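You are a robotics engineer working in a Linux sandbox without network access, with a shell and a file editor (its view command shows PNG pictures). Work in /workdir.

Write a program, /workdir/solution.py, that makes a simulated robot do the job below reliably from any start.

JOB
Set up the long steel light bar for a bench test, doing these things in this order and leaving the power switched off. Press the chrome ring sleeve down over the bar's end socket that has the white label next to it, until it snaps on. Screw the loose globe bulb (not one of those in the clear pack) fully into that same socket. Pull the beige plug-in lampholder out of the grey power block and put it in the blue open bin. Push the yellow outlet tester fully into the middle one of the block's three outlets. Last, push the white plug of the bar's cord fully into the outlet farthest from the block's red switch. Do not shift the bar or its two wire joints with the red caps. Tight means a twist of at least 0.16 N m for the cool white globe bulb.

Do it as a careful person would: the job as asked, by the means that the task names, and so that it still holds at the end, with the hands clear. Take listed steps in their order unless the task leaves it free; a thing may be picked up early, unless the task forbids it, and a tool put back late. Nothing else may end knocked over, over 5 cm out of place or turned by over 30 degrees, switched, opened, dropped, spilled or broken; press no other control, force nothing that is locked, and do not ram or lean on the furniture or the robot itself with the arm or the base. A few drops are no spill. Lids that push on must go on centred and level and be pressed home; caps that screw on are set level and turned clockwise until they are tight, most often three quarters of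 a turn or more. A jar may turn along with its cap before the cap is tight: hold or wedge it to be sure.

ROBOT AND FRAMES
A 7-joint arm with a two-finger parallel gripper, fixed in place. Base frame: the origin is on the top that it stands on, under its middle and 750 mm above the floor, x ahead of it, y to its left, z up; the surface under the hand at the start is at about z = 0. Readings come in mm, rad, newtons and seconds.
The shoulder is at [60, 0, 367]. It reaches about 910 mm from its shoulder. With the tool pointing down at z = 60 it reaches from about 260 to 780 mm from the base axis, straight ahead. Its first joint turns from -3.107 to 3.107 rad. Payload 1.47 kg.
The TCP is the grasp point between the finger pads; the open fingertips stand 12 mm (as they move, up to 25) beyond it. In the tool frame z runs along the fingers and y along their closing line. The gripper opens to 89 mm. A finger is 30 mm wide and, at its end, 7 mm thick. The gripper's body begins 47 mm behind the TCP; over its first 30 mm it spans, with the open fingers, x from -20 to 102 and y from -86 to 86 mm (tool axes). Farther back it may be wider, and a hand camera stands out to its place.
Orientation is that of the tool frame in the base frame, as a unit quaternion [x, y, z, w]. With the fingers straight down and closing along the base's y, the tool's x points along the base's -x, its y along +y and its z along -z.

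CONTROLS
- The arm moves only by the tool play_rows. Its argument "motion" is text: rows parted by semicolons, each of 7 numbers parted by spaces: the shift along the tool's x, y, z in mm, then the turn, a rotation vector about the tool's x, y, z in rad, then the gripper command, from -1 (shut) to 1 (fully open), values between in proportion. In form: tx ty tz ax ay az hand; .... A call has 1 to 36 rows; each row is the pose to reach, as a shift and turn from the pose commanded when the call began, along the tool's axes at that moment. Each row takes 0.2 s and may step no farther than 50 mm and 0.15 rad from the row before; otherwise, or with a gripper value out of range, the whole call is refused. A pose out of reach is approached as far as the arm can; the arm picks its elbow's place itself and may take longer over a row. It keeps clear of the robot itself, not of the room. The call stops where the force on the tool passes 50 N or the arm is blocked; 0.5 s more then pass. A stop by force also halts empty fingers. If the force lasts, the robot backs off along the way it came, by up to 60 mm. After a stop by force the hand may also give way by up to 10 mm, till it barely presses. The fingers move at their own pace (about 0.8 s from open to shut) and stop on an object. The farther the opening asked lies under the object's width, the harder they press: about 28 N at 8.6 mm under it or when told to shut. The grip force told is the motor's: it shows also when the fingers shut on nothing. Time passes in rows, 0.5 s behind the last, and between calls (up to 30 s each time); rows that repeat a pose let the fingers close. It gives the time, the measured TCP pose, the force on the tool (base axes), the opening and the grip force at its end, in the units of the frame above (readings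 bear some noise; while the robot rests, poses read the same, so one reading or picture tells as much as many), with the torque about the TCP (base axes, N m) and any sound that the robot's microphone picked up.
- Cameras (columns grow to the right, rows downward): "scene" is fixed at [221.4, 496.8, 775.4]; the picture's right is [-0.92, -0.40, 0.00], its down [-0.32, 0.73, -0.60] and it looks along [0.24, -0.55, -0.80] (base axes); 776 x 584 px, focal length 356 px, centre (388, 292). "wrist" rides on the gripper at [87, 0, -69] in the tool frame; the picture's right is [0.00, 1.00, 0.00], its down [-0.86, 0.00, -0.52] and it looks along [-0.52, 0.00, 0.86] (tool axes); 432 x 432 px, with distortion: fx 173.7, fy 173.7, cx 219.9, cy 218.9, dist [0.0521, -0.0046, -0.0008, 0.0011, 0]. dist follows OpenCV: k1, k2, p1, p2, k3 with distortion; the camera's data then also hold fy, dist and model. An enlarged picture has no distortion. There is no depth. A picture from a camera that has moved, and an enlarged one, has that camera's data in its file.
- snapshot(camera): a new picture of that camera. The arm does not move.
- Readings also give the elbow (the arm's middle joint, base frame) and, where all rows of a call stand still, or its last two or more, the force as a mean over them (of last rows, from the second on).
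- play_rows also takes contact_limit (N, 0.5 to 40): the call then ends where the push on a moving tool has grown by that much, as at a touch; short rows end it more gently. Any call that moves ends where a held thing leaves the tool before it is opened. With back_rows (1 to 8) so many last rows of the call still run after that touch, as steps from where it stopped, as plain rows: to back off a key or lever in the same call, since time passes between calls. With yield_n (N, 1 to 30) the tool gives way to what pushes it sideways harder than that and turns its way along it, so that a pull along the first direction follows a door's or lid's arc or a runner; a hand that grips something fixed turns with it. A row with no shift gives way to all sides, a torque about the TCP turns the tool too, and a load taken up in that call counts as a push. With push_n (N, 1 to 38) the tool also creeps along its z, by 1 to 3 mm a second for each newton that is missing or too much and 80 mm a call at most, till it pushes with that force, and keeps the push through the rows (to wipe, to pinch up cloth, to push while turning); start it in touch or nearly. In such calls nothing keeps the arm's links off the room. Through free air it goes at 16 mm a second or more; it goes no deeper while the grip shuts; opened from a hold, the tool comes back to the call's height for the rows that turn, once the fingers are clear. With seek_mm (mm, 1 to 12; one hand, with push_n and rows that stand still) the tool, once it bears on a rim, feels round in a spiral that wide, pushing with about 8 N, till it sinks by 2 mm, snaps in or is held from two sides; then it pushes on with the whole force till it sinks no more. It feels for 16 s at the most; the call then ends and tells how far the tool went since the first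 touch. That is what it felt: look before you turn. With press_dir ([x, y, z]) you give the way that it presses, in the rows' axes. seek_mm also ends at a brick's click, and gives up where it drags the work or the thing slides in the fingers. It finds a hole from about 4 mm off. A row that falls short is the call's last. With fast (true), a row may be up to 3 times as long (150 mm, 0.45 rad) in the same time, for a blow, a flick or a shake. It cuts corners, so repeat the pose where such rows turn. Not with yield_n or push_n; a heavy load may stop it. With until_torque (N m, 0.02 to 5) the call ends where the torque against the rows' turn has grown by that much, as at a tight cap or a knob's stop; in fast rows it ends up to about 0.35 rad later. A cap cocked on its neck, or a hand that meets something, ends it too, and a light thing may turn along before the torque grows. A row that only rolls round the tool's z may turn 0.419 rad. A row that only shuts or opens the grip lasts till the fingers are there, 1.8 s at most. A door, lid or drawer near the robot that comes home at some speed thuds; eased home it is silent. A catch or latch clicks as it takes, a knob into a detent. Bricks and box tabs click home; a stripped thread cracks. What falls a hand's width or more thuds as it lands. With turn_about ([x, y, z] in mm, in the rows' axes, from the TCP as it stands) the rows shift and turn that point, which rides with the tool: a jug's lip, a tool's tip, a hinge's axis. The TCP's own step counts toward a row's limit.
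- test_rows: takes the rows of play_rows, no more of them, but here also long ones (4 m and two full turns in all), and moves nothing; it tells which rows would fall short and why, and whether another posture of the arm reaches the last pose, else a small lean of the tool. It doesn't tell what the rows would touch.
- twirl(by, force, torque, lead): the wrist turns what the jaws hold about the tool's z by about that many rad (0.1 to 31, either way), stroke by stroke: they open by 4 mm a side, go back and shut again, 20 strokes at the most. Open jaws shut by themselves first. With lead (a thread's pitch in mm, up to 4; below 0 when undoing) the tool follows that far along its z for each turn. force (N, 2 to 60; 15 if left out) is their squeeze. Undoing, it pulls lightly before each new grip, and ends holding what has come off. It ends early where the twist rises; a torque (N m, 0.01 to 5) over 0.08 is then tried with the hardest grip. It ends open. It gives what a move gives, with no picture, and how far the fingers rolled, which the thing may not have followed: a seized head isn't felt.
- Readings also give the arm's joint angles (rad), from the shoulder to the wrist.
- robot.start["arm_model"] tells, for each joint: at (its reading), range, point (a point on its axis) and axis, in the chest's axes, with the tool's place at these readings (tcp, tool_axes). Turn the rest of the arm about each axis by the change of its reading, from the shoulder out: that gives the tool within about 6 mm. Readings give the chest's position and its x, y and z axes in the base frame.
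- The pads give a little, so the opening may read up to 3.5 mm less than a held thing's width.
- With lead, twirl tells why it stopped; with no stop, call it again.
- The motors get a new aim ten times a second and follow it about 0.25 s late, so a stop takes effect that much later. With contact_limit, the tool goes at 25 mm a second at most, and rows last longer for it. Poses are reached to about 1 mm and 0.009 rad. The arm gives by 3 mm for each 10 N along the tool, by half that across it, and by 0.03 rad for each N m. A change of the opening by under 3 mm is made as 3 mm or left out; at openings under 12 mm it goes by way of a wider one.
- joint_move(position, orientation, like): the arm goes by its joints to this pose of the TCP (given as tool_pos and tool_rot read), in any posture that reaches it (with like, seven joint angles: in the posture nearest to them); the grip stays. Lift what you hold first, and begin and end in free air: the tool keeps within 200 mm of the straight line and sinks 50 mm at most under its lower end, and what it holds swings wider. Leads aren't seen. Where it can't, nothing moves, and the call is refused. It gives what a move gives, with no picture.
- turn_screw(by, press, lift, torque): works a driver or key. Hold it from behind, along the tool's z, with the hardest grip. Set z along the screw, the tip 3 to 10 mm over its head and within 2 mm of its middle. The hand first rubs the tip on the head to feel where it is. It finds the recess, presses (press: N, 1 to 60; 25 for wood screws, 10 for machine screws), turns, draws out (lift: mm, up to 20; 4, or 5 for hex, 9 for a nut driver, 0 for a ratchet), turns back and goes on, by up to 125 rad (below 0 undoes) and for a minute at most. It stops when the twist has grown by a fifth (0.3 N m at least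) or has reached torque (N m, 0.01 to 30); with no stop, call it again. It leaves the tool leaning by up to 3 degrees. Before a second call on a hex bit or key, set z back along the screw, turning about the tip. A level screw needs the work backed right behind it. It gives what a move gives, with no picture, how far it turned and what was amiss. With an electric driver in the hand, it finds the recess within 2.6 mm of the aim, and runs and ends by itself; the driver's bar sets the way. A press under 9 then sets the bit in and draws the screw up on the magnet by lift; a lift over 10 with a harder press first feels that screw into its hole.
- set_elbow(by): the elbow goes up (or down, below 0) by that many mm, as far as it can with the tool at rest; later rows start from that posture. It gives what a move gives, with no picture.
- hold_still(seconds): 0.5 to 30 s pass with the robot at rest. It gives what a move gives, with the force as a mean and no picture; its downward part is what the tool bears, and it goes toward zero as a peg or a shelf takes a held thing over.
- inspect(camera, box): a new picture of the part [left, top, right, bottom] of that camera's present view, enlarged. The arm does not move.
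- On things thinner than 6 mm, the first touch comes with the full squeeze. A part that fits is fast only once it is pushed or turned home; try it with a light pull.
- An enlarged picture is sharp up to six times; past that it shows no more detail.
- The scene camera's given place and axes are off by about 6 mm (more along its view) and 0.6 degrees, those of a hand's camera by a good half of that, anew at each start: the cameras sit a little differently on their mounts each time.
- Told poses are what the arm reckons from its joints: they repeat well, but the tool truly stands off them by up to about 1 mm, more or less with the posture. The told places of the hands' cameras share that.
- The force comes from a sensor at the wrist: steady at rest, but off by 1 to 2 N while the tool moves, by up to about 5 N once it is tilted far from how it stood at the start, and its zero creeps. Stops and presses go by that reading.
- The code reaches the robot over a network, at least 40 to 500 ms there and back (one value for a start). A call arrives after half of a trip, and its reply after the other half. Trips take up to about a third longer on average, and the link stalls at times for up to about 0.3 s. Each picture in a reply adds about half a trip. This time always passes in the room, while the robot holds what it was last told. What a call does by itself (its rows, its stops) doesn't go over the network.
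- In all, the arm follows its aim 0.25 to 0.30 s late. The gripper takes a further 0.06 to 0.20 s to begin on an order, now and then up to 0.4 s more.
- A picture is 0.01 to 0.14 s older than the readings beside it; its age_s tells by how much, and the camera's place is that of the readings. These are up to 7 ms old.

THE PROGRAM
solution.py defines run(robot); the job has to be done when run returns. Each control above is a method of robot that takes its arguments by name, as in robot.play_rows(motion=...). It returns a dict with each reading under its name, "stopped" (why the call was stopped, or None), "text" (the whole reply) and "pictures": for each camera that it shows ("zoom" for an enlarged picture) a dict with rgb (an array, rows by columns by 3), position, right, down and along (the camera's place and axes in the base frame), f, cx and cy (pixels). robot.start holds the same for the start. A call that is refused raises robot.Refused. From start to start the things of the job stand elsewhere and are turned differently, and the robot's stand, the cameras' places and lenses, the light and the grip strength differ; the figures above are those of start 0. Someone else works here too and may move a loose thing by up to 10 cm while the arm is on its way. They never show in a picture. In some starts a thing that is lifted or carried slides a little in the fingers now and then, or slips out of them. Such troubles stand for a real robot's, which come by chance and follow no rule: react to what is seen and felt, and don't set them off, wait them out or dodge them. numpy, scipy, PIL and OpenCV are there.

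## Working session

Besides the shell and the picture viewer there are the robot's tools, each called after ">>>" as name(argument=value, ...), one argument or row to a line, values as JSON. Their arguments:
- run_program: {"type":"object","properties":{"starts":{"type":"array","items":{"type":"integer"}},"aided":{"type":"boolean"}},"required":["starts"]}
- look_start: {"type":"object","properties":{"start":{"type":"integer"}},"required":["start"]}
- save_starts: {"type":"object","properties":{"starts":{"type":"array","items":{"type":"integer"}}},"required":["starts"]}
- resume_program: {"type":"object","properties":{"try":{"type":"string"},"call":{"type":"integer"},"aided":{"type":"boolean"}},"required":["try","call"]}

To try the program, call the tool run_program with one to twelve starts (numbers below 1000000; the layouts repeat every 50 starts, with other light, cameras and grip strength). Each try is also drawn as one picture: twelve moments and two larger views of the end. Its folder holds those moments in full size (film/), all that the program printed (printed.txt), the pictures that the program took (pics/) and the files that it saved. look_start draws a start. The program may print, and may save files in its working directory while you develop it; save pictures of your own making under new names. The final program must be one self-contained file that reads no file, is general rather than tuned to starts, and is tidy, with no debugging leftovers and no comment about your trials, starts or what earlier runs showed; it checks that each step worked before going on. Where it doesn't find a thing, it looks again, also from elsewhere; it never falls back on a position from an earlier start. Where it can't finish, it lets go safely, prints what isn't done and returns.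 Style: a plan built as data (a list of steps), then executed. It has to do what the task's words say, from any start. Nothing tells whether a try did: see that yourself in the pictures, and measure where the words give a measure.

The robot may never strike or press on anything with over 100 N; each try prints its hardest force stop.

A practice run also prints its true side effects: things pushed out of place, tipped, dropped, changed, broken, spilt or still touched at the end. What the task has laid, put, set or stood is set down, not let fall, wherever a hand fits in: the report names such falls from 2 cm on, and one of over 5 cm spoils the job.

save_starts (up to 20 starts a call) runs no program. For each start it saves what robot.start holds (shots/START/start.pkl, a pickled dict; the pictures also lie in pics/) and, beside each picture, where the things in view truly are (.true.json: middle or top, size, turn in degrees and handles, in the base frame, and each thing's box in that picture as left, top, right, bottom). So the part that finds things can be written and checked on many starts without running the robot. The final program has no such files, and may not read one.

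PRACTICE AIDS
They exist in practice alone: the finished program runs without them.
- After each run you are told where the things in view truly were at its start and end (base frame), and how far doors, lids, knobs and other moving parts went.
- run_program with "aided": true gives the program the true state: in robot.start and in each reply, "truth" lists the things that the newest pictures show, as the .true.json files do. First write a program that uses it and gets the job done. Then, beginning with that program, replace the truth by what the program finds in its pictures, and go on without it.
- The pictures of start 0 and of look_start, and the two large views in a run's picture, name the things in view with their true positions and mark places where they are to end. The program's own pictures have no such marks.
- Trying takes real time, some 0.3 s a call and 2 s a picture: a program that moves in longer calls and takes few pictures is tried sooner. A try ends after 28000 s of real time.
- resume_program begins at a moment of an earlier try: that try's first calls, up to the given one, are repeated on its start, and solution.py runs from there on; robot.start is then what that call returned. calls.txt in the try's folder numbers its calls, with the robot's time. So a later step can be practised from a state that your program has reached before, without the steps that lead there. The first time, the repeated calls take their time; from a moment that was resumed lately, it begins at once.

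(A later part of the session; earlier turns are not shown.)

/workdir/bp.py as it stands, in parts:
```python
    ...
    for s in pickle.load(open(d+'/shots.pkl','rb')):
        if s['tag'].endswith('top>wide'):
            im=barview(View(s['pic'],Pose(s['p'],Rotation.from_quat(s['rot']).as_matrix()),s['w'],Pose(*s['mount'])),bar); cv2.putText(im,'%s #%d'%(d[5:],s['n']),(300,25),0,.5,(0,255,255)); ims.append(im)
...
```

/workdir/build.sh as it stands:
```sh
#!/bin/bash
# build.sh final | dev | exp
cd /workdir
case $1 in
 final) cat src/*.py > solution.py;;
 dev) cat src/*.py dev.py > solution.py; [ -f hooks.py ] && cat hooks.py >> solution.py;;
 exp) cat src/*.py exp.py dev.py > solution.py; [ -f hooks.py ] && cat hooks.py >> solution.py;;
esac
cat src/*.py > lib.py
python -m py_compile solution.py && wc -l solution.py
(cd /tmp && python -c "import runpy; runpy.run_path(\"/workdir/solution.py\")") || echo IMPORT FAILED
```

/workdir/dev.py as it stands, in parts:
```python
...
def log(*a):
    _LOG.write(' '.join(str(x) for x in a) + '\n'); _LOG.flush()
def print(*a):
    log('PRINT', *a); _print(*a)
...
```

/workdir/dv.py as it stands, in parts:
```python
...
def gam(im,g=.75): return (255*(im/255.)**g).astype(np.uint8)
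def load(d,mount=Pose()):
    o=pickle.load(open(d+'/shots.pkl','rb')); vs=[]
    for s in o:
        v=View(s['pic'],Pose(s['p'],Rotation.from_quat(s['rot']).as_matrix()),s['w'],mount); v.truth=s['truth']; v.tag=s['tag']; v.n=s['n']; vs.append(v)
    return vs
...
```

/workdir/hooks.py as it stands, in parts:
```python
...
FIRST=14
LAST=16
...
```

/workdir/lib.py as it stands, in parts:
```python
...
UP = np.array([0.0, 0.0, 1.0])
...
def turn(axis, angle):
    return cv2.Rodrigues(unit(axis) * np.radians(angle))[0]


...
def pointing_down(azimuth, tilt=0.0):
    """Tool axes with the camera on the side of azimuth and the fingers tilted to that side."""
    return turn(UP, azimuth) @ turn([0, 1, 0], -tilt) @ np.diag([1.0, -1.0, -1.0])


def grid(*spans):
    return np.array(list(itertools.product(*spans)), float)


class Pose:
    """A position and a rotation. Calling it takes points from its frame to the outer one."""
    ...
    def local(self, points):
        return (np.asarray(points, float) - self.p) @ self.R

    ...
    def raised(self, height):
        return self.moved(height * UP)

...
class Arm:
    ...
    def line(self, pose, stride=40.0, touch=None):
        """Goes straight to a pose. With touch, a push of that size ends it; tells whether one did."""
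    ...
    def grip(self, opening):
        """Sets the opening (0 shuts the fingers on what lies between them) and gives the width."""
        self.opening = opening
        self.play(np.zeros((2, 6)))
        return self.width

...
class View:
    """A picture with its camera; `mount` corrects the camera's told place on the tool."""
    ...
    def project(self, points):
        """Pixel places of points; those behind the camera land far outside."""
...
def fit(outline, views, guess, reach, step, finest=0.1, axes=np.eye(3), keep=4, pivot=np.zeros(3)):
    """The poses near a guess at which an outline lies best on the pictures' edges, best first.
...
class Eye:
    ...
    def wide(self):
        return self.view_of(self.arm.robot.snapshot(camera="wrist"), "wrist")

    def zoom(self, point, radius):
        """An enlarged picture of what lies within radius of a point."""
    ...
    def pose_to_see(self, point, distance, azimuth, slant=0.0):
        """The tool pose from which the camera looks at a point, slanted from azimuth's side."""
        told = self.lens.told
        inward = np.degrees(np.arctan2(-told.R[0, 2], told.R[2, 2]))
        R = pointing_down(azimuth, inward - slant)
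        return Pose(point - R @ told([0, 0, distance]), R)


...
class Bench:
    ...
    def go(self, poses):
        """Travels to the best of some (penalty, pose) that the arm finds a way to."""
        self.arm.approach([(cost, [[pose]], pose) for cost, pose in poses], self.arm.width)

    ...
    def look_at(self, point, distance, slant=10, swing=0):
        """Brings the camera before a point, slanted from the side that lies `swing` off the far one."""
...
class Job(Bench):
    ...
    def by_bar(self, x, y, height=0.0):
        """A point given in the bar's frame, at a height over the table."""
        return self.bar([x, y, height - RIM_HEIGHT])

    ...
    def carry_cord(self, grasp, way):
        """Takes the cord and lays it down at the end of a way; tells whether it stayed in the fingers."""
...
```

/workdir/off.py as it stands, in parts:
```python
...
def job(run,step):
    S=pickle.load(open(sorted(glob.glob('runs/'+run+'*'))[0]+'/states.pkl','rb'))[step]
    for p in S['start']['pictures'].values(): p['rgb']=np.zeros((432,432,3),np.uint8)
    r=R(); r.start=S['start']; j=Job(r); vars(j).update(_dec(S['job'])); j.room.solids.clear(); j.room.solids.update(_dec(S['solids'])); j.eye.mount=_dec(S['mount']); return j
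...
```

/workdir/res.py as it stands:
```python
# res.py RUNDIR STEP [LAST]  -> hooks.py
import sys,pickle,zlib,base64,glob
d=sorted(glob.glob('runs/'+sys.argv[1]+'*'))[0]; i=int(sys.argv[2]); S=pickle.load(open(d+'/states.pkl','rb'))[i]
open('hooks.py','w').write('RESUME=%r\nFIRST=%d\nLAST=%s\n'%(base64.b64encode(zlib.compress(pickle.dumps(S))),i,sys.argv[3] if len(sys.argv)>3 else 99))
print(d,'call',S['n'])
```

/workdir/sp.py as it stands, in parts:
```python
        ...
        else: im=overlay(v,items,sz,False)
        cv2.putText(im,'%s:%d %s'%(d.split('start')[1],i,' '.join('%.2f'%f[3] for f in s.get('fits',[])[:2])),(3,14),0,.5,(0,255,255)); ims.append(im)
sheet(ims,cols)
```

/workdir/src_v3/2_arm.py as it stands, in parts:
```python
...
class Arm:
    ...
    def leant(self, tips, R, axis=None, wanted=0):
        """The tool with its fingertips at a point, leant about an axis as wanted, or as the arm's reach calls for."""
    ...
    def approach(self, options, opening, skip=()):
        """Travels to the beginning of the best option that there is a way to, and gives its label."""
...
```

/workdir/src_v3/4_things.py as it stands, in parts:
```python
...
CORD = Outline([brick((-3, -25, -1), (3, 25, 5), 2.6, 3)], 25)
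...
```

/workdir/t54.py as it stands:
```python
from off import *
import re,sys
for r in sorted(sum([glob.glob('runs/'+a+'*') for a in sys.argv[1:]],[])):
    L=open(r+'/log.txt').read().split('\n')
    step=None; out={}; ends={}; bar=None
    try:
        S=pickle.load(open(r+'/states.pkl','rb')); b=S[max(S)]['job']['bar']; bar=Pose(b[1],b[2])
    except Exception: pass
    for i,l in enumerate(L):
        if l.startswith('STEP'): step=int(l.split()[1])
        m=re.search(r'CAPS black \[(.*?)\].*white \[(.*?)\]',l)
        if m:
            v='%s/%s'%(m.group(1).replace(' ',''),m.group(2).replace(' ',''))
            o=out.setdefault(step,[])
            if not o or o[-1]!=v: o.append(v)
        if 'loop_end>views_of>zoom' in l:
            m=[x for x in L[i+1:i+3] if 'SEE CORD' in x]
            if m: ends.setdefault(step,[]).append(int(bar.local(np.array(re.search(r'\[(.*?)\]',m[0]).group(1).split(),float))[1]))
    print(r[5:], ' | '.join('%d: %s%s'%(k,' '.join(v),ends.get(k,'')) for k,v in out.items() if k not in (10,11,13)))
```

>>> resume_program(
  try="088_start253",
  call=417,
  aided=true,
)

```text
start 253: the program ran to its end; ended at 952 s after 115 calls; force stops 0; side effects: none; picture: runs/090_start253/film.png
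truly, at the start (base frame, mm): fourth lampholder middle [279.0, 203.0, 17.0], turned to 0.0 degrees (shut -2.0, open 2.0); plug-in lampholder middle [240.0, -295.0, 53.0], turned -90.0 degrees; outlet tester middle [328.0, -91.0, 14.0], turned -107.0 degrees; middle bench outlet middle [240.0, -245.0, 31.0], turned -90.0 degrees; extension cord plug middle [71.0, 320.0, 8.0], turned -91.0 degrees; left bench outlet middle [240.0, -195.0, 31.0], turned -90.0 degrees; packed mirror middle [623.0, 357.0, 280.0], turned -90.0 degrees; cool white globe bulb middle [440.0, 50.0, 50.0], turned -90.0 degrees; chrome socket sleeve middle [448.0, 277.0, 11.0], turned -90.0 degrees; mounting crossbar middle [375.0, 209.0, 1.0], turned -111.0 degrees; desk lamp shade middle [382.0, 556.0, 403.0], turned to -0.0 degrees (shut 0.0, open 30.0); black lead middle [251.0, 362.0, 34.0]; third lampholder middle [264.0, 347.0, 17.0], turned to 0.0 degrees (shut -2.0, open 2.0); white lead middle [244.0, 366.0, 30.0]; split cord end middle [188.0, 288.0, 2.0], turned -90.0 degrees; extension cord middle [169.0, 252.0, 5.0]
truly, at the end (base frame, mm): outlet tester middle [236.0, -245.0, 59.0], turned -90.0 degrees; black lead middle [253.0, 363.0, 35.0]; white lead middle [248.0, 372.0, 31.0]; white wire splice middle [178.0, 397.0, 7.0], turned -150.0 degrees; wire nut middle [173.0, 406.0, 7.0], turned -150.0 degrees; black wire splice middle [189.0, 411.0, 7.0], turned -127.0 degrees; wire nut middle [181.0, 417.0, 7.0], turned -127.0 degrees; live cord tail middle [195.0, 352.0, 3.0]; neutral cord tail middle [180.0, 347.0, 3.0]; third lampholder middle [267.0, 350.0, 17.0], turned to 0.0 degrees (shut -2.0, open 2.0); green ground screw middle [244.0, 444.0, 3.0], turned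 -84.0 degrees; vanity light bar middle [259.0, 422.0, 10.0], turned -84.0 degrees; split cord end middle [161.0, 304.0, 2.0], turned -139.0 degrees; second lampholder middle [251.0, 494.0, 17.0], turned to -0.0 degrees (shut -2.0, open 2.0); extension cord middle [169.0, 224.0, 15.0]; cool white globe bulb middle [283.0, 206.0, 66.0], turned -91.0 degrees
truly, parts that move: fourth lampholder turns from -2 (shut) to 2 (open) degrees: 0 at the start, -0.5 to 0 on the way, -0.5 at the end; desk lamp shade turns from 0 (shut) to 30 (open) degrees: -0 at the start, -0 to -0 on the way, -0 at the end; third lampholder turns from -2 (shut) to 2 (open) degrees: 0 at the start, 0 to 0 on the way, 0 at the end; power block switch turns from -12 (shut) to 12 (open) degrees: -12 at the start, -12 to -12 on the way, -12 at the end; dimmer knob turns from -135 (shut) to 135 (open) degrees: 135 at the start, 135 to 135 on the way, 135 at the end; glass cleaner trigger turns from 0 (shut) to 20 (open) degrees: -0 at the start, -0 to -0 on the way, -0 at the end; second lampholder turns from -2 (shut) to 2 (open) degrees: -0 at the start, -0 to -0 on the way, -0 at the end
The job is done.
```

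```bash
cd /workdir && python t54.py 090; python - <<'E'
from off import *
for r in '088_start253','088_start272','088_start281':
    o=pickle.load(open('runs/'+r+'/shots.pkl','rb')); last=None
    for i,s in enumerate(o):
        d={t['name']:(t['centre'][:2],t.get('yaw')) for t in s['truth'] or [] if 'centre' in t and ('split' in t['name'] or 'splice' in t['name'] or 'tail' in t['name'])}
        if len(d)>=3 and d!=last: print(r[9:],i,s['tag'][:12],' '.join('%s %s %s'%(k[:5],[int(x) for x in v[0]],v[1] or '') for k,v in sorted(d.items()))); last=d
E
```

```text
090_start253 16: 3,0/5,12
253 0 survey>wide live  [197, 351]  neutr [181, 335]  split [188, 288] -90.0
253 8 find_bar>wid live  [197, 351]  neutr [181, 335]  split [188, 288] -90.0 white [173, 385] -152.0
253 9 find_bar>vie live  [197, 351]  neutr [181, 335]  split [188, 288] -90.0
253 21 press_sleeve live  [197, 351]  neutr [181, 335]  split [188, 288] -90.0 white [173, 385] -152.0
253 26 set_bulb>lin live  [197, 351]  neutr [181, 335]  split [188, 288] -90.0
253 48 watch_caps>< black [187, 412] -127.0 live  [197, 351]  neutr [181, 335]  white [173, 385] -152.0
253 49 free_plug>fi black [187, 412] -127.0 live  [197, 351]  neutr [181, 335]  split [188, 288] -90.0 white [173, 385] -152.0
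253 54 pay_out>loop black [188, 414] -124.0 live  [202, 353]  neutr [187, 338]  white [177, 388] -150.0
253 55 pay_out>zoom black [188, 414] -124.0 live  [202, 353]  neutr [187, 338]  split [194, 291] -91.0 white [177, 388] -150.0
253 56 pay_out>loop black [188, 414] -124.0 live  [202, 353]  neutr [187, 338]  white [177, 388] -150.0
253 57 pay_out>zoom black [188, 414] -124.0 live  [202, 353]  neutr [187, 338]  split [194, 291] -91.0 white [177, 388] -150.0
253 58 pay_out>loop black [188, 414] -124.0 live  [202, 353]  white [177, 388] -150.0
253 59 draw_cord>fe live  [202, 353]  neutr [187, 338]  split [194, 291] -92.0
253 63 pay_out>loop black [188, 414] -124.0 live  [202, 353]  neutr [187, 338]  white [177, 388] -150.0
253 64 pay_out>zoom black [188, 414] -124.0 live  [202, 353]  neutr [187, 338]  split [195, 291] -93.0 white [177, 388] -150.0
253 65 pay_out>loop black [189, 413] -124.0 live  [202, 353]  neutr [186, 344]  white [178, 394] -151.0
253 66 pay_out>zoom black [189, 413] -124.0 live  [202, 353]  neutr [186, 344]  split [182, 296] -116.0 white [178, 394] -151.0
253 67 pay_out>loop black [190, 413] -127.0 live  [195, 353]  neutr [181, 349]  white [179, 398] -150.0
253 72 watch_caps>< black [190, 411] -129.0 live  [192, 352]  neutr [178, 349]  white [178, 398] -151.0
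272 2 survey>wide live  [197, 351]  neutr [181, 335]  split [188, 288] -90.0
272 8 find_bar>wid live  [197, 351]  neutr [181, 335]  split [188, 288] -90.0 white [173, 385] -152.0
272 9 find_bar>vie live  [197, 351]  neutr [181, 335]  split [188, 288] -90.0
272 21 press_sleeve live  [197, 351]  neutr [181, 335]  split [188, 288] -90.0 white [173, 385] -152.0
272 22 set_bulb>fin live  [197, 351]  neutr [181, 335]  split [188, 288] -90.0
272 46 watch_caps>< black [187, 412] -127.0 live  [197, 351]  neutr [181, 335]  white [173, 385] -153.0
272 47 free_plug>fi black [187, 412] -127.0 live  [197, 351]  neutr [181, 335]  split [188, 288] -90.0 white [173, 385] -153.0
272 52 pay_out>loop black [186, 411] -125.0 live  [199, 350]  neutr [183, 335]  white [174, 385] -151.0
272 53 pay_out>zoom black [186, 411] -125.0 live  [199, 350]  neutr [183, 335]  split [190, 288] -92.0 white [174, 385] -151.0
272 54 pay_out>loop black [186, 411] -125.0 live  [199, 350]  neutr [183, 335]  white [174, 385] -151.0
272 55 pay_out>zoom black [186, 411] -125.0 live  [199, 350]  neutr [183, 335]  split [190, 288] -92.0 white [174, 385] -151.0
272 56 pay_out>loop black [186, 411] -125.0 live  [199, 350]  white [174, 385] -151.0
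272 58 draw_cord>fe live  [199, 350]  neutr [183, 335]  split [190, 288] -92.0
272 61 pay_out>loop black [186, 411] -125.0 live  [199, 350]  neutr [183, 335]  white [174, 385] -151.0
272 62 pay_out>zoom black [186, 411] -125.0 live  [199, 350]  neutr [183, 335]  split [190, 288] -93.0 white [174, 385] -151.0
272 63 pay_out>loop black [186, 411] -124.0 live  [198, 351]  neutr [183, 342]  white [176, 393] -151.0
272 64 pay_out>zoom black [186, 411] -124.0 live  [198, 351]  neutr [183, 342]  split [177, 295] -119.0 white [176, 393] -151.0
272 65 pay_out>loop black [186, 411] -127.0 live  [193, 351]  neutr [179, 346]  white [176, 395] -149.0
272 70 watch_caps>< black [187, 410] -129.0 live  [190, 351]  neutr [176, 347]  white [176, 395] -150.0
281 2 survey>wide live  [197, 301]  neutr [181, 285]  split [188, 238] -90.0
281 46 watch_caps>< black [187, 362] -127.0 live  [197, 301]  neutr [181, 285]  white [173, 335] -152.0
281 47 free_plug>fi black [187, 362] -127.0 live  [197, 301]  neutr [181, 285]  split [188, 238] -90.0 white [173, 335] -152.0
281 49 free_plug>fi black [187, 362] -127.0 live  [197, 301]  neutr [184, 285]  split [188, 238] -90.0 white [177, 335] -151.0
281 54 pay_out>loop black [188, 365] -126.0 live  [201, 304]  white [175, 339] -152.0
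281 55 pay_out>zoom black [188, 365] -126.0 live  [201, 304]  neutr [185, 289]  split [192, 242] -91.0 white [175, 339] -152.0
281 56 pay_out>loop black [188, 365] -126.0 live  [201, 304]  neutr [185, 289]  white [175, 339] -152.0
281 57 pay_out>zoom black [188, 365] -126.0 live  [201, 304]  neutr [185, 289]  split [192, 242] -91.0 white [175, 339] -152.0
281 58 pay_out>loop black [188, 365] -126.0 live  [201, 304]  white [175, 339] -152.0
281 64 pay_out>zoom black [188, 365] -126.0 live  [201, 304]  neutr [185, 289]  split [192, 242] -91.0 white [175, 339] -152.0
281 66 pay_out>zoom black [188, 365] -126.0 live  [202, 304]  neutr [186, 291]  split [191, 243] -101.0 white [175, 341] -150.0
281 67 pay_out>loop black [188, 365] -125.0 live  [198, 305]  neutr [182, 297]  white [177, 348] -153.0
281 68 pay_out>zoom black [188, 365] -125.0 live  [198, 305]  neutr [182, 297]  split [174, 250] -122.0 white [177, 348] -153.0
281 69 pay_out>loop black [189, 365] -129.0 neutr [180, 301]  white [177, 350] -151.0
281 74 watch_caps>< black [189, 364] -130.0 live  [189, 305]  neutr [175, 302]  white [177, 351] -153.0
```

```bash
cd /workdir && cat tophook.py; sed -n '1,140p' src/3_eye.py
```

```text
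def top(job):
    job.arm.grip(88); p = job.by_bar(-150, 170)
    job.go([(abs(a) / 20 + (460 - d) / 40, job.eye.pose_to_see(p, d, job.bar.yaw + 180 + a, 0)) for a in (0, 20, -20, -40, -60, -90) for d in (460, 420, 380)]); job.eye.wide()
_c1 = carry_out; SCENE = False
def carry_out(job, step):
    r = _c1(job, step)
    if step.title.startswith(('pay', 'draw', 'push the plug')): top(job)
    return r


# ---------------------------------------------------------------- outlines
# A part of an outline takes camera places (n, 3) in the thing's frame and gives
# edge points (n, m, 3), the edges' directions there and which of them count.

def drawn(points, directions):
    def part(eyes):
        shape = (len(eyes), len(points), 3)
        return np.broadcast_to(points, shape), np.broadcast_to(directions, shape), np.ones(shape[:2], bool)
    return part


def segment(a, b, count):
    points = np.linspace(a, b, 2 * count + 1)[1::2]
    return drawn(points, np.tile(unit(np.subtract(b, a)), (count, 1)))


def ring(centre, radius, count):
    outward = np.array([level(angle) for angle in np.arange(count) * 360 / count])
    return drawn(centre + radius * outward, np.cross(UP, outward))


def rectangle(centre, half_x, half_y, count, corner=0.0):
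    """The four sides of a level rectangle, short of its rounded corners."""
    x, y = half_x - corner, half_y - corner
    return [segment(np.add(centre, a), np.add(centre, b), count) for side in (1, -1) for a, b in (
        ((side * half_x, -y, 0), (side * half_x, y, 0)), ((-x, side * half_y, 0), (x, side * half_y, 0)))]


def ball(radius, count):
    angles = (np.arange(count) * 2 * np.pi / count)[:, None]

    def part(eyes):
        distance = np.maximum(norm(eyes, axis=1), 1.1 * radius)[:, None, None]
        toward = eyes[:, None] / distance
        u = unit(np.cross(toward, [0.1, 1, 0]))
        outward = u * np.cos(angles) + np.cross(toward, u) * np.sin(angles)
        near = radius / distance
        points = radius * (near * toward + np.sqrt(1 - near ** 2) * outward)
        return points, np.cross(toward, outward), np.ones(points.shape[:2], bool)
    return part


def brick(low, high, rounding, spacing):
    """The silhouette of a box with rounded edges; a rod is a box that is all rounding."""
    low, high = np.add(low, rounding), np.subtract(high, rounding)
    points, directions, faces = [], [], []
    for axis in np.nonzero(high - low > 1)[0]:
        others = np.eye(3)[[axis - 1, axis - 2]]
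        for signs in grid((1, -1), (1, -1)):
            normals = others * signs[:, None]
            count = max(1, round((high - low)[axis] / spacing))
            for place in np.linspace(low[axis], high[axis], 2 * count + 1)[1::2]:
                point = np.where(normals.sum(axis=0) > 0, high, low)
                point[axis] = place
                points.append(point), directions.append(np.eye(3)[axis]), faces.append(normals)
    points, directions, faces = np.array(points), np.array(directions), np.array(faces)

    def part(eyes):
        sight = eyes[:, None] - points
        outward = unit(np.cross(sight, directions))
        outward *= np.sign((outward * faces.sum(axis=1)).sum(axis=2, keepdims=True))
        grazed = (sight * faces[:, 0]).sum(axis=2) * (sight * faces[:, 1]).sum(axis=2) < 0
        return points + rounding * outward, np.broadcast_to(directions, sight.shape), grazed
    return part


class Outline:
    """The edges that a thing shows. `core` is a box inside it that hides what lies behind."""

    def __init__(self, parts, size, core=None, tinted=False):
        self.parts, self.size, self.core, self.tinted = parts, size, core, tinted

    def seen_from(self, eyes):
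        points, directions, shown = (np.concatenate(arrays, axis=1)
                                     for arrays in zip(*(part(eyes) for part in self.parts)))
        if self.core is not None:
            sight = eyes[:, None] - points + 1e-6
            a, b = ((np.array(corner) - points) / sight for corner in self.core)
            shown = shown & (np.maximum(np.minimum(a, b).max(axis=2), 0) > np.maximum(a, b).min(axis=2))
        return points, directions, shown


# ---------------------------------------------------------------- pictures

class View:
    """A picture with its camera; `mount` corrects the camera's told place on the tool."""

    def __init__(self, picture, tool, width, mount):
        self.rgb, self.tool, self.width = picture["rgb"], tool, width
        axes = np.column_stack([picture["right"], picture["down"], picture["along"]])
        self.told = tool.inverse() @ Pose(picture["position"], axes)
        self.focal = np.array([picture["f"], picture.get("fy", picture["f"])])
        self.centre = np.array([picture["cx"], picture["cy"]]) - 0.5
        self.distortion = np.array(picture.get("dist", np.zeros(5)), float)
        self.set_mount(mount)
        self.clear = self.clear_of_hand()
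        self.fields = {}

    def set_mount(self, mount):
        self.camera = self.tool @ mount @ self.told

    def project(self, points):
        """Pixel places of points; those behind the camera land far outside."""
        local = self.camera.local(points)
        depth = np.maximum(local[..., 2], 1e-3)
        x, y = np.clip(local[..., 0] / depth, -2, 2), np.clip(local[..., 1] / depth, -2, 2)
        k1, k2, p1, p2, _ = self.distortion
        r = x * x + y * y
        gain = 1 + k1 * r + k2 * r * r
        return self.centre + self.focal * np.stack([x * gain + 2 * p1 * x * y + p2 * (r + 2 * x * x),
                                                    y * gain + 2 * p2 * x * y + p1 * (r + 2 * y * y)], axis=-1)

    def clear_of_hand(self):
        """1 where the picture shows the room, 0 where the gripper is in the way."""
        clear = np.ones(self.rgb.shape[:2], np.float32)
        half, tip = self.width / 2, tip_length(self.width)
        pieces = [grid((-30, 28), (-62, 62), (-70, -46))]
        for side in 1, -1:
            pieces.append(grid((-16, 16), side * (half + np.array([-1, 13])), (tip + 1.5, tip - 40)))
            pieces.append(np.vstack([grid((-17, 17), side * (half + np.array([2, 26])), (tip - 32, tip - 55)),
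                                     grid((-17, 17), side * np.array([20, half + 45]), (-60,))]))
        for piece in pieces:
            cv2.fillConvexPoly(clear, cv2.convexHull(self.project(self.tool(piece)).astype(np.int32)), 0)
        return clear

    def logs(self, blur):
        return cv2.GaussianBlur(np.log(self.rgb.astype(np.float32) + 14), (0, 0), blur)

    def edges(self, tinted, spread):
        """How clearly an edge runs through each pixel, as a vector at twice the edge's angle."""
        if (tinted, spread) not in self.fields:
            if spread:
                field = cv2.GaussianBlur(self.edges(tinted, 0), (0, 0), spread) * np.hypot(1, spread / 1.5)
                field[..., 2] = self.clear
            else:
                blur = 0.8 if self.distortion.any() else 1.3
                logs = self.logs(blur)
                if tinted:
```

```bash
cd /workdir && cat src/5_bench.py
```

```text
# ---------------------------------------------------------------- looking, taking and laying down

HOVER = 70.0                # how far a thing is lifted to be carried
Hold = namedtuple("Hold", "pose width opening squeeze penalty")     # pose: the tool's, in the thing's frame

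# Furniture and clutter as (low corner, high corner, rounding), from the table under the block's origin.
FURNITURE = {
    "wall": ((440, -2000, 0), (900, 2000, 2000), 0),
    "shelf": ((190, -2000, 640), (900, 60, 900), 0),
    "brackets": ((300, -2000, 470), (900, 0, 900), 0),
    "cabinet": ((-400, -1200, 0), (900, -420, 340), 0),
    "mirror": ((335, 205, 0), (900, 1000, 600), 0),
    "lamp": ((142, 801, 400), (142, 1100, 400), 100),
    "dish": ((265, 5, 0), (435, 75, 42), 0),
    "dish, across": ((315, -45, 0), (385, 125, 42), 0),
    "dish, between": ((283, -27, 0), (417, 107, 42), 0),
    "pen": ((85, -90, 0), (105, 80, 19), 0),
    "screwdriver": ((85, -320, 0), (125, -140, 31), 0),
    "block": ((-31, -250, 0), (31, 79, BLOCK_TOP), 0),
}
LOOKOUTS = [(130, -200), (130, 50), (130, 300), (130, 550), (-130, 570), (-40, 300)]
SPARE_PLACES = [(180, 300), (190, 230), (110, 270), (120, 190), (200, 160), (230, 340), (110, 350), (190, 530)]


def round_holds(height, width, opening, squeeze=0.0, tilts=(0,)):
    """Holds from above for an upright round thing, with the TCP this far over its origin."""
    return [Hold(Pose(height * UP, pointing_down(azimuth, tilt)), width, opening, squeeze, abs(tilt) / 10)
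            for tilt in tilts for azimuth in range(0, 360, 20)]


def flat_hold(angle, side, tips, width, opening, roll=0.0, penalty=0.0):
    """A hold across a thing's y, the fingers pointing at an angle from its x toward its z.

    tips is the (x, z) of the fingertips; side puts the camera on one side or the other.
    """
    R = turn([0, 1, 0], -angle)
    pose = Pose((tips[0], 0, tips[1]), axes_from(R[:, 0], side * R[:, 2])).backed(tip_length(width))
    return Hold(Pose(R=turn([1, 0, 0], roll)) @ pose, width, opening, 0.0, penalty)


def taking(grasp):
    """The tool's way to a grasp and up from it."""
    return [grasp.backed(50).raised(60), grasp.backed(50), grasp, grasp.raised(HOVER)]


def leaving(grasp):
    return taking(grasp)[::-1]


def turned(pose, step=20):
    """A pose in all its turns about the upright."""
    return [Pose(pose.p, turn(UP, yaw) @ pose.R) for yaw in range(0, 360, step)]


def rest_of(thing, pose):
    """Which of its rests a thing is in."""
    return max(thing.rests, key=lambda rest: rest.R[2] @ pose.R[2])


class Bench:
    """The robot at the bench: what it has found there, and how it handles loose things."""

    def __init__(self, robot):
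        self.arm = Arm(robot)
        self.eye, self.room = Eye(self.arm), self.arm.room
        self.block = self.floor = self.bar = None
        self.places = {}        # where each loose thing was last seen
        self.laid = []          # the poses that things have been laid down in
        self.missed = []        # the grasps that have failed since the last good one
        self.load = None        # the thing in the hand,
        self.hold = None        # how it was taken,
        self.held = None        # and its pose in the tool frame

    # Looking

    def go(self, poses):
        """Travels to the best of some (penalty, pose) that the arm finds a way to."""
        self.arm.approach([(cost, [[pose]], pose) for cost, pose in poses], self.arm.width)

    def overlook(self, azimuth):
        """Brings the hand high over the table, at about this azimuth."""
        below = self.arm.kin.shoulder * (1, 1, 0)
        self.go([(abs(aside) / 15 + out / 60 + lower / 60,
                  Pose(below + (334 + out) * level(azimuth + aside) + (311 - lower) * UP,
                       pointing_down(azimuth + aside, 15)))
                 for aside in (0, 10, -10, 20, -20) for out in (0, 60) for lower in (0, 40, 80, 120)])

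    def look_at(self, point, distance, slant=10, swing=0):
        """Brings the camera before a point, slanted from the side that lies `swing` off the far one."""
        if not self.load and self.arm.opening < 50:
            self.arm.grip(60)
        azimuth = azimuth_of(point - self.arm.kin.shoulder) + swing
        self.go([(abs(aside) / 60 + abs(over) / 15 + farther / 30,
                  self.eye.pose_to_see(point, distance + farther, azimuth + aside, slant + over))
                 for aside in range(-150, 181, 30) for over in (0, 10, 20, 30, -15, -30, -45) for farther in (0, 60)])

    def views_of(self, point, distance, radius, slant=10):
        """Enlarged views of a point, for as long as more are asked for: from above, then from two sides."""
        for more, swing in (0, 0), (15, 90), (15, -90):
            with suppress(OutOfReach):
                self.look_at(point, distance, slant + more, swing)
                yield self.eye.zoom(point, radius)

    def lookouts(self, start, height):
        """Brings the camera over a point and then over all the table; yields each point that it looks at."""
        points = sorted((self.floor([x, y, 0]) for x, y in LOOKOUTS), key=lambda point: norm(point - start))
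        for point in [start, *points]:
            with suppress(OutOfReach):
                self.look_at(np.r_[point[:2], height], 300)
                yield np.r_[point[:2], height]

    def on_bench(self, point):
        x, y, _ = self.floor.local(point)
        return -330 < x < 320 and -420 < y < 720 and self.room.gap_to("stand", point) > 0

    def note(self, thing, pose):
        """Keeps a thing's place, and keeps the arm clear of it."""
        self.places[thing.name] = pose
        self.room.put(thing.name, pose, *thing.bulk)

    def forget(self, thing):
        del self.places[thing.name]
        self.room.remove(thing.name)

    def find(self, thing, near):
        """Where a loose thing lies: sought where it was last seen, or near a point, then everywhere."""
        last = self.places.get(thing.name)
        if last and (pose := self.examine(thing, last.p)):
            return pose
        for centre in self.lookouts(near if last is None else last.p, thing.rests[0].p[2]):
            views = [self.eye.zoom(centre, 140)] if thing.colour is BRASS else [self.eye.wide()]
            for match in search(thing, views, centre, 280, self.on_bench)[:2]:
                if match.score > 0.6 * thing.least and (pose := self.examine(thing, match.pose.p)):
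                    return pose
        raise Trouble(f"the {thing.name} is not to be found")

    def examine(self, thing, point):
        """A close look from above at what may be the thing; gives its pose or None."""
        for _ in range(2):
            try:
                self.look_at(point, 130 + 1.5 * thing.radius, slant=0)
            except OutOfReach:
                break
            view = self.eye.zoom(point, thing.radius + 25)
            best = best_of(search(thing, [view], point, 20, self.on_bench))
            if thing is TESTER and best.score > thing.least and (best.score < 0.6 or best.pose.p[2] > 20):
                best = self.study(thing, best.pose.p, view)
            if best.score < thing.least:
                break
            if norm((best.pose.p - point)[:2]) < 22:
                self.note(thing, best.pose)
                return best.pose
            point = best.pose.p
        return None

    def study(self, thing, point, view):
        """Adds views from two sides, for a thing that may stand on end or have fallen onto something."""
        views, point = [view], np.r_[point[:2], 35]
        for swing in 45, -45:
            with suppress(OutOfReach):
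                self.look_at(point, 220, 35, swing)
                views.append(self.eye.zoom(point, thing.radius + 35))
        resting = best_of(search(thing, views, point, 20, self.on_bench))
        if resting.score > 0.5:
            return resting
        anyhow = search_anyhow(thing, views, point)
        return anyhow if anyhow.score > 1.2 * resting.score else resting

    def track(self, thing, pose):
        """The thing's exact pose if it still lies about there; else None."""
        twist = 0 if thing.colour is None else 8
        view = self.eye.zoom(pose.p, thing.radius + 5)
        best = fit(thing.outline, [view], pose, (4, 4, 0, 0, 0, twist), 1.5, keep=2)[0]
        if best.score < 0.75 * thing.least or thing is TESTER and not label_fits(view, best.pose):
            return None
        self.note(thing, best.pose)
        return best.pose

    def stands_in(self, thing, seat):
        """Whether a thing that was let go or lost over a seat is seen to stand in it."""
        last = self.places.get(thing.name)
        if self.load or last is None or norm((last.p - seat.p)[:2]) > 25:
            return False
        self.look_at(seat.p, 190, slant=30)
        view = self.eye.zoom(seat.p, thing.radius + 15)
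        best = fit(thing.outline, [view], seat.raised(7), (3, 3, 9, 0, 0, 0), 1.5)[0]
        if best.score < (1.2 if thing is TESTER else 0.7) * thing.least:
            return False
        self.note(thing, best.pose)
        return True

    # Taking

    def pick(self, thing, holds, then=lambda grasp: [], skip=()):
        """Goes to a thing at its noted place and shuts the fingers on it, in the best of some holds.

        `then` gives the poses that the tool has to reach after the lift.
        """
        arm, pose = self.arm, self.places[thing.name]
        options = [(hold.penalty, [taking(pose @ hold.pose) + then(pose @ hold.pose)], hold) for hold in holds
                   if sum(map((pose @ hold.pose).is_like, self.missed)) < 2]
        self.hold = hold = arm.approach(options, holds[0].opening, [thing.name, *skip])
        self.missed = [*self.missed[-11:], pose @ hold.pose]
        arm.grip(hold.opening)
        for stop in 0, 1:
            arm.line(taking(pose @ hold.pose)[stop])
            pose = self.track(thing, pose)
            if pose is None:
                raise Moved(f"the {thing.name} is no longer where it was")
        way = taking(pose @ hold.pose)
        arm.settle(way[1])
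        if arm.line(way[2], stride=8, touch=5) and norm(arm.pose.p - way[2].p) > (7 if thing is PLUG else 3):
            arm.line(way[1])
            raise Moved(f"the fingers met something on the way to the {thing.name}")
        if abs(arm.grip(hold.squeeze) - hold.width) > 4:
            arm.grip(hold.opening)
            arm.line(way[1])
            raise Moved(f"the fingers did not shut on the {thing.name}")
        self.missed.clear()
        self.room.remove(thing.name)
        self.load, self.hold = thing, hold._replace(width=arm.width)
        self.held = hold.pose.inverse().moved((pose.p - (arm.pose @ hold.pose.inverse()).p) @ arm.pose.R * (1, 0, 1))

    def still_held(self):
        """Tells whether the thing is still in the hand; if not, notes where it was lost."""
        if self.load and self.arm.width < self.hold.width - 4:
            below = (self.arm.pose @ self.held).p * (1, 1, 0)
            self.places[self.load.name], self.load = self.load.rests[0].moved(below), None
        return self.load is not None

    def check_hold(self):
        name = self.load.name
        if not self.still_held():
            raise Trouble(f"the {name} slipped out of the fingers")

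    def lift(self, height=HOVER):
        self.arm.line(self.arm.pose.raised(height), stride=20)
        self.check_hold()

    def follow_slide(self):
        """Looks at the held thing, and takes into account how it has slid in the fingers."""
        thing, tool = self.load, self.arm.pose
        view = self.eye.zoom(tool(self.held.p), thing.radius + 5)
        view.clear[:] = 1       # what lies between the fingers is never hidden by them
        upright = axes_from(-UP, np.cross(UP, tool.R[:, 1]))
        across, tilt = (0, 0) if thing.colour is None else (12, 15)     # a round outline tells neither
        still, straight, tipped = (
            fit(thing.outline, [view], tool @ self.held, (aside, 1, down, 0, tip, 0), 1.5, axes=upright, keep=8)[0]
            for aside, down, tip in ((0, 2, 0), (across, 12, 0), (across, 12, tilt)))
        best = tipped if tipped.score > 1.15 * straight.score else straight
        if best.score < 0.8 * thing.least:
            raise BadHold(f"the {thing.name} does not sit well in the fingers")
        if thing is not TESTER and best.score < 1.35 * still.score:     # only its outline shows a slight slide
            return
        now = tool.inverse() @ best.pose
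        now.p[1] = self.held.p[1]
        if best is tipped or norm(now.p - self.held.p) > 2:
            self.held = now

    # Laying down

    def tool_for(self, pose):
        """The tool's pose that puts the held thing in this pose."""
        return pose @ self.held.inverse()

    def tow(self, way):
        """Takes the held thing along straight lines through some poses of the tool."""
        for pose in way:
            stopped = self.arm.line(pose, stride=15)
            self.check_hold()
            if stopped:
                raise Trouble(f"the {self.load.name} is caught on something")

    def carry(self, targets, then=lambda pose: [], skip=(), lead=HOVER * UP):
        """Takes the held thing over the best of some (penalty, pose), and gives that pose.

        It stops short of that pose by `lead`. `then` gives further ways of the tool that have
        to be open with the thing there.
        """
        options = [(cost, [[self.tool_for(pose).moved(lead), *leaving(self.tool_for(pose))[1:]], *then(pose)], pose)
                   for cost, pose in targets]
        try:
            return self.arm.approach(options, self.hold.opening, skip)
        finally:
            self.check_hold()

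    def line_up(self, pose, height):
        """Holds the thing exactly this far over a pose."""
        self.arm.line(self.tool_for(pose).raised(height + 10), stride=20, touch=4)
        self.check_hold()
        self.follow_slide()
        self.arm.settle(self.tool_for(pose).raised(height))

    def touch_down(self, pose, force=2.5, beyond=10):
        """Lowers the thing till it bears; gives how far over the pose that is."""
        tool = self.tool_for(pose)
        self.arm.line(tool.raised(-beyond), stride=2, touch=force)
        self.check_hold()
        return self.arm.pose.p[2] - tool.p[2]

    def slide_over(self, pose):
        """Brings the thing over a pose at its present height."""
        tool = self.tool_for(pose)
        self.arm.settle(Pose(np.r_[tool.p[:2], self.arm.pose.p[2]], tool.R))

    def sink_into(self, seat, play):
        """Lowers the thing onto a round seat, and tries a little aside for as long as it bears on the rim."""
        lowest = np.inf
        rings = [size * play * level(azimuth) for size in (1, 0.5, 2) for azimuth in range(0, 720, 144)]
        for shift in [0, *rings]:
            self.slide_over(seat.moved(shift))
            height = self.touch_down(seat.moved(shift), force=3)
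            if height < 5:
                return
            if height < lowest - 3:
                seat, lowest = seat.moved(shift), height
            self.arm.nudge(5 * UP)
        raise BadHold(f"the {self.load.name} keeps catching on the socket's rim")

    def let_go(self):
        """Opens the fingers and draws them back and up; gives the pose that the thing was left in."""
        arm, pose = self.arm, self.arm.pose @ self.held
        arm.grip(self.hold.opening)
        self.note(self.load, pose)
        self.load = None
        for stop in leaving(arm.pose)[2:]:
            arm.line(stop, stride=25)
        return pose

    def set_down(self, pose):
        """Lowers the held thing to a pose on the table and leaves it there."""
        thing = self.load
        self.arm.line(self.tool_for(pose).raised(20), stride=20, touch=4)
        self.check_hold()
        self.touch_down(pose)
        self.laid.append(pose)
        left = self.let_go()
        self.note(thing, Pose(np.r_[left.p[:2], pose.p[2]], pose.R))

    def wear(self, pose):
        """A penalty for laying a thing as it has been laid before, which did not get it further."""
        return 2 * sum(map(pose.is_like, self.laid))

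    def spare_poses(self, rest):
        """Poses in a rest on the free part of the table, as (penalty, pose)."""
        places = [self.floor([x, y, 0]) for x, y in SPARE_PLACES]
        free = [place for place in places if self.room.gaps(place[None], skip=["table"])[0] > 55]
        return [(i / 5 + self.wear(pose), pose)
                for i, place in enumerate(free) for pose in turned(rest.moved(place), 30)]

    def lay(self, rest, next_holds=()):
        """Sets the held thing down on a free place, so that one can take it in the next hold."""
        def retaking(pose):
            return [taking(pose @ hold.pose) for hold in next_holds[:1]]

        self.set_down(self.carry(self.spare_poses(rest), retaking))
```

```bash
cd /workdir && cat > tophook2.py <<'E'
def top(job):
    job.arm.grip(88); p = job.by_bar(-170, 200)
    job.go([(abs(a) / 20 + (460 - d) / 40, job.eye.pose_to_see(p, d, job.bar.yaw + 180 + a, 0)) for a in (0, 20, -20, -40, -60, -90) for d in (460, 420, 380)]); job.eye.wide()
_cc = _Job.carry_cord
def _cc2(self, *a):
    r = _cc(self, *a); top(self); return r
_Job.carry_cord = _cc2
_c1 = carry_out
def carry_out(job, step):
    i = [s.title for s in _plan(job)].index(step.title)
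    if i == FIRST: top(job)
    r = _c1(job, step)
    if FIRST <= i <= LAST and step.title.startswith(('bring the plug', 'draw', 'push the plug')): top(job)
    return r
E
cat > t55.py <<'E'
import pickle,sys,glob,cv2,numpy as np,lib,re
from dv import *
ims=[]
for a in sys.argv[1:]:
  for d in sorted(glob.glob('runs/'+a+'*')):
    o=pickle.load(open(d+'/shots.pkl','rb'))
    S=pickle.load(open(d+'/states.pkl','rb')); b=S[max(S)]['job']['bar']; bar=Pose(b[1],b[2])
    for i,s in enumerate(o):
        if not s['tag'].endswith('top>wide'): continue
        v=View(s['pic'],Pose(s['p'],Rotation.from_quat(s['rot']).as_matrix()),s['w'],Pose(*s.get('mount',())))
        k=1.5; X,Y=np.meshgrid(np.arange(-420,100,k),np.arange(480,-130,-k))
        P=bar(np.stack([X,Y,X*0-lib.RIM_HEIGHT+3],-1)); px=v.project(P).astype(np.float32)
        im=cv2.remap(np.ascontiguousarray(gam(s['pic']['rgb'])[...,::-1]),px[...,0],px[...,1],cv2.INTER_CUBIC)
        for x in range(-400,101,100): cv2.line(im,(int((x+420)/k),0),(int((x+420)/k),999),(0,120,0),1); cv2.putText(im,str(x),(int((x+420)/k),im.shape[0]-3),0,.35,(0,255,0))
        for y in range(-100,481,100): cv2.line(im,(0,int((480-y)/k)),(999,int((480-y)/k)),(0,120,0),1); cv2.putText(im,str(y),(0,int((480-y)/k)),0,.35,(0,255,0))
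        t={x['name']:x['centre'] for x in s['truth'] or [] if 'splice' in x['name'] and 'centre' in x}
        off=(S[max(S)]['job']['block'][1][:2]/5).round()*5-[240,-245]
        lab=' '.join('%s%s'%(n[0],(np.array(c[:2])-off-dict(b=(187,412),w=(173,385))[n[0]]).astype(int).tolist()) for n,c in sorted(t.items()))
        cv2.putText(im,'%s:%d %s'%(d[5:8],i,lab),(3,14),0,.45,(0,255,255)); ims.append(im)
n=5
while len(ims)%n and len(ims)>n: ims.append(ims[0]*0)
cv2.imwrite('v/s.png',np.vstack([np.hstack(ims[i:i+n]) for i in range(0,len(ims),n)]))
E
python res.py 088_start253 11 16 && cat tophook2.py >> hooks.py && ./build.sh dev
```

```text
runs/088_start253 call 330
2114 solution.py
```

>>> resume_program(
  try="088_start253",
  call=330,
  aided=true,
)

```text
start 253: the program ran to its end; ended at 1021 s after 234 calls; force stops 0; side effects: none; picture: runs/091_start253/film.png
truly, at the start (base frame, mm): fourth lampholder middle [279.0, 203.0, 17.0], turned to 0.0 degrees (shut -2.0, open 2.0); plug-in lampholder middle [240.0, -295.0, 53.0], turned -90.0 degrees; outlet tester middle [328.0, -91.0, 14.0], turned -107.0 degrees; middle bench outlet middle [240.0, -245.0, 31.0], turned -90.0 degrees; extension cord plug middle [71.0, 320.0, 8.0], turned -91.0 degrees; left bench outlet middle [240.0, -195.0, 31.0], turned -90.0 degrees; packed mirror middle [623.0, 357.0, 280.0], turned -90.0 degrees; cool white globe bulb middle [440.0, 50.0, 50.0], turned -90.0 degrees; chrome socket sleeve middle [448.0, 277.0, 11.0], turned -90.0 degrees; mounting crossbar middle [375.0, 209.0, 1.0], turned -111.0 degrees; desk lamp shade middle [382.0, 556.0, 403.0], turned to -0.0 degrees (shut 0.0, open 30.0); black lead middle [251.0, 362.0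, 34.0]; third lampholder middle [264.0, 347.0, 17.0], turned to 0.0 degrees (shut -2.0, open 2.0); white lead middle [244.0, 366.0, 30.0]; split cord end middle [188.0, 288.0, 2.0], turned -90.0 degrees; extension cord middle [169.0, 252.0, 5.0]
truly, at the end (base frame, mm): outlet tester middle [236.0, -245.0, 59.0], turned -90.0 degrees; black lead middle [253.0, 363.0, 35.0]; white lead middle [248.0, 373.0, 31.0]; white wire splice middle [178.0, 398.0, 7.0], turned -150.0 degrees; wire nut middle [173.0, 407.0, 7.0], turned -150.0 degrees; black wire splice middle [189.0, 411.0, 7.0], turned -129.0 degrees; wire nut middle [181.0, 418.0, 7.0], turned -129.0 degrees; live cord tail middle [191.0, 352.0, 3.0]; neutral cord tail middle [178.0, 350.0, 3.0]; third lampholder middle [267.0, 350.0, 17.0], turned to 0.0 degrees (shut -2.0, open 2.0); green ground screw middle [244.0, 444.0, 3.0], turned -84.0 degrees; vanity light bar middle [259.0, 422.0, 10.0], turned -84.0 degrees; split cord end middle [153.0, 309.0, 2.0], turned -148.0 degrees; second lampholder middle [251.0, 494.0, 17.0], turned to -0.0 degrees (shut -2.0, open 2.0); extension cord middle [169.0, 235.0, 15.0]; cool white globe bulb middle [283.0, 206.0, 66.0], turned -91.0 degrees
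truly, parts that move: fourth lampholder turns from -2 (shut) to 2 (open) degrees: 0 at the start, -0.5 to 0 on the way, -0.5 at the end; desk lamp shade turns from 0 (shut) to 30 (open) degrees: -0 at the start, -0 to -0 on the way, -0 at the end; third lampholder turns from -2 (shut) to 2 (open) degrees: 0 at the start, 0 to 0 on the way, 0 at the end; power block switch turns from -12 (shut) to 12 (open) degrees: -12 at the start, -12 to -12 on the way, -12 at the end; dimmer knob turns from -135 (shut) to 135 (open) degrees: 135 at the start, 135 to 135 on the way, 135 at the end; glass cleaner trigger turns from 0 (shut) to 20 (open) degrees: -0 at the start, -0 to -0 on the way, -0 at the end; second lampholder turns from -2 (shut) to 2 (open) degrees: -0 at the start, -0 to -0 on the way, -0 at the end
The job is done.
```

```bash
cd /workdir && python t55.py 091
```

```text
(no output)
```

View /workdir/v/s.png

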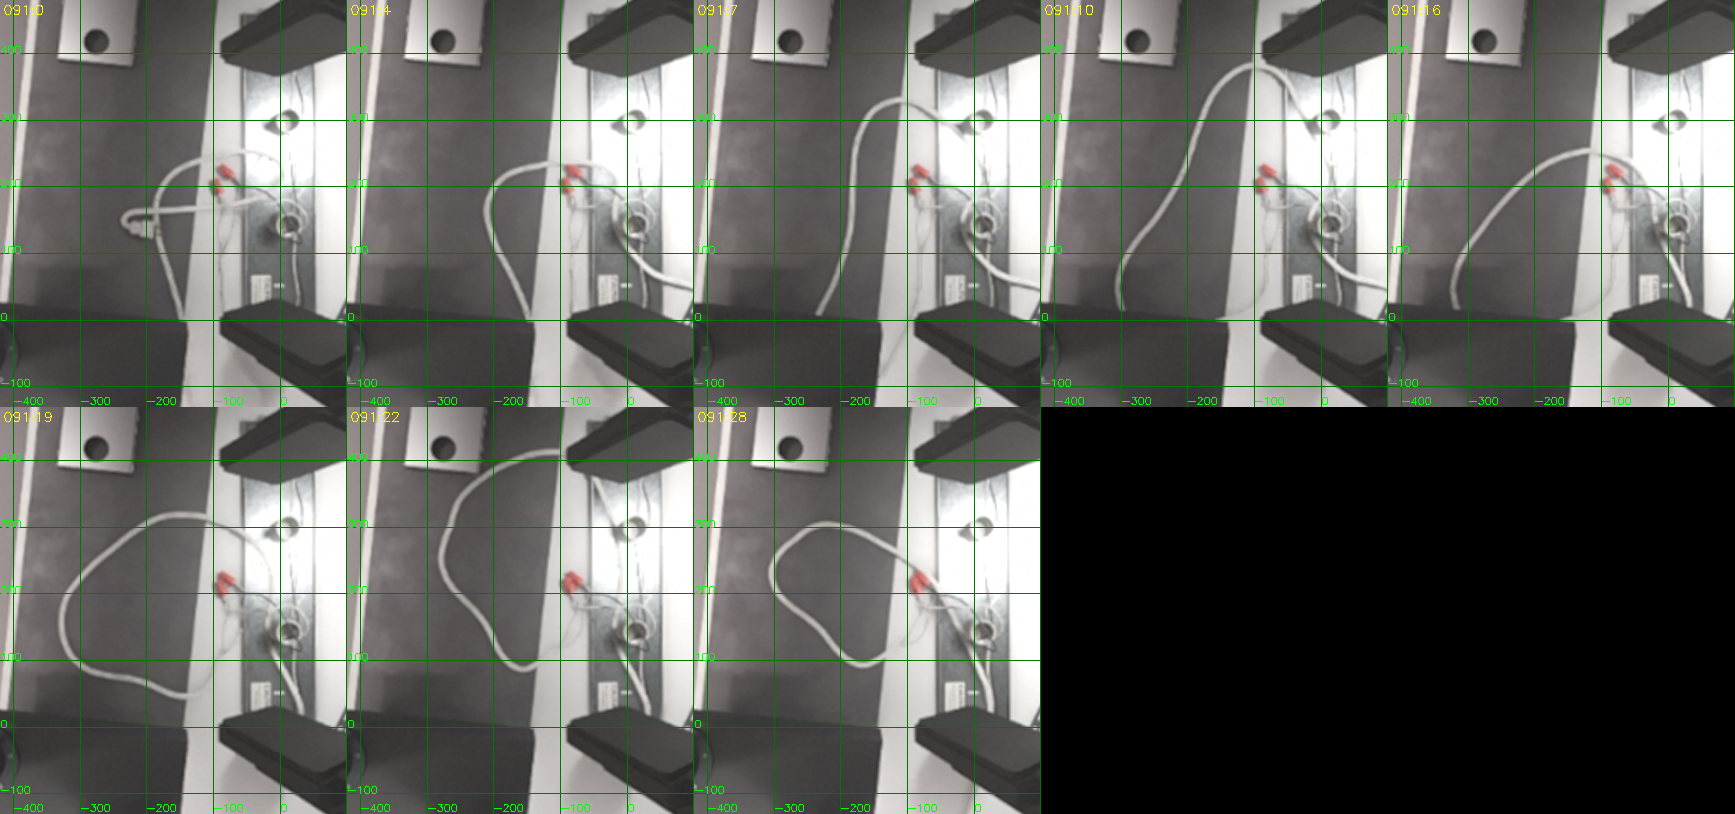

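```bash
cd /workdir && cat > carryhook.py <<'E'
def _manual(self, far):
    for (gx, gy, gh), stops in CARRIES:
        middle = self.by_bar(gx, gy + 40)
        self.look_at(middle, 280, slant=0)
        view = self.eye.zoom(middle, 140)
        guess = Pose(self.by_bar(gx, gy), self.bar.R @ turn(UP, gh - 90))
        strand = fit(CORD, [view], guess, (70, 0, 0, 0, 0, 50), 2, axes=guess.R)[0].pose
        log('NOTE strand', self.bar.local(strand.p), strand.yaw - self.bar.yaw + 90)
        arm, options = self.arm, []
        for flip, lean in grid((0, 180), (0, 18, -18, 33, -33)):
            R = pointing_down(strand.yaw + 90 + flip)
            grasp = arm.leant(strand.p, R, R[:, 1], lean)
            way = [arm.leant(self.by_bar(x, y, z), pointing_down(self.bar.yaw + heading + flip)) for x, y, heading, z in stops]
            way.append(way[-1].raised(8 - stops[-1][3]))
            options.append((abs(lean) / 12, [[grasp.raised(80), grasp, *way, way[-1].raised(100)]], (grasp, way)))
        self.carry_cord(*self.arm.approach(options, 36))
_Job.pay_out = _manual
E
python res.py 088_start253 14 16 && cat tophook2.py carryhook.py >> hooks.py && echo "CARRIES=[((-310,75,80),[(-235,100,88,25),(-190,175,85,25)])]" >> hooks.py && ./build.sh dev; grep -n "CORD" src/4_things.py; sed -n '/def leant/,/^$/p' src/2_arm.py
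```

```text
runs/088_start253 call 417
2132 solution.py
92:CORD = Outline([brick((-3, -25, -1), (3, 25, 5), 2.6, 3)], 25)
    def leant(self, tips, R, axis=None, wanted=0):
        """The tool with its fingertips at a point, leant about an axis as wanted, or as the arm's reach calls for."""
        axis = np.cross(UP, tips - self.kin.shoulder) if axis is None else axis
        for lean in sorted(range(-60, 61, 3), key=lambda lean: abs(lean - wanted)):
            tool = Pose(tips, turn(axis, lean) @ R).backed(tip_length(18)).raised(15 * abs(level(lean)[1]))
            if 290 < norm(tool.backed(WRIST_LENGTH).p - self.kin.shoulder) < 680:
                break
        return tool
```

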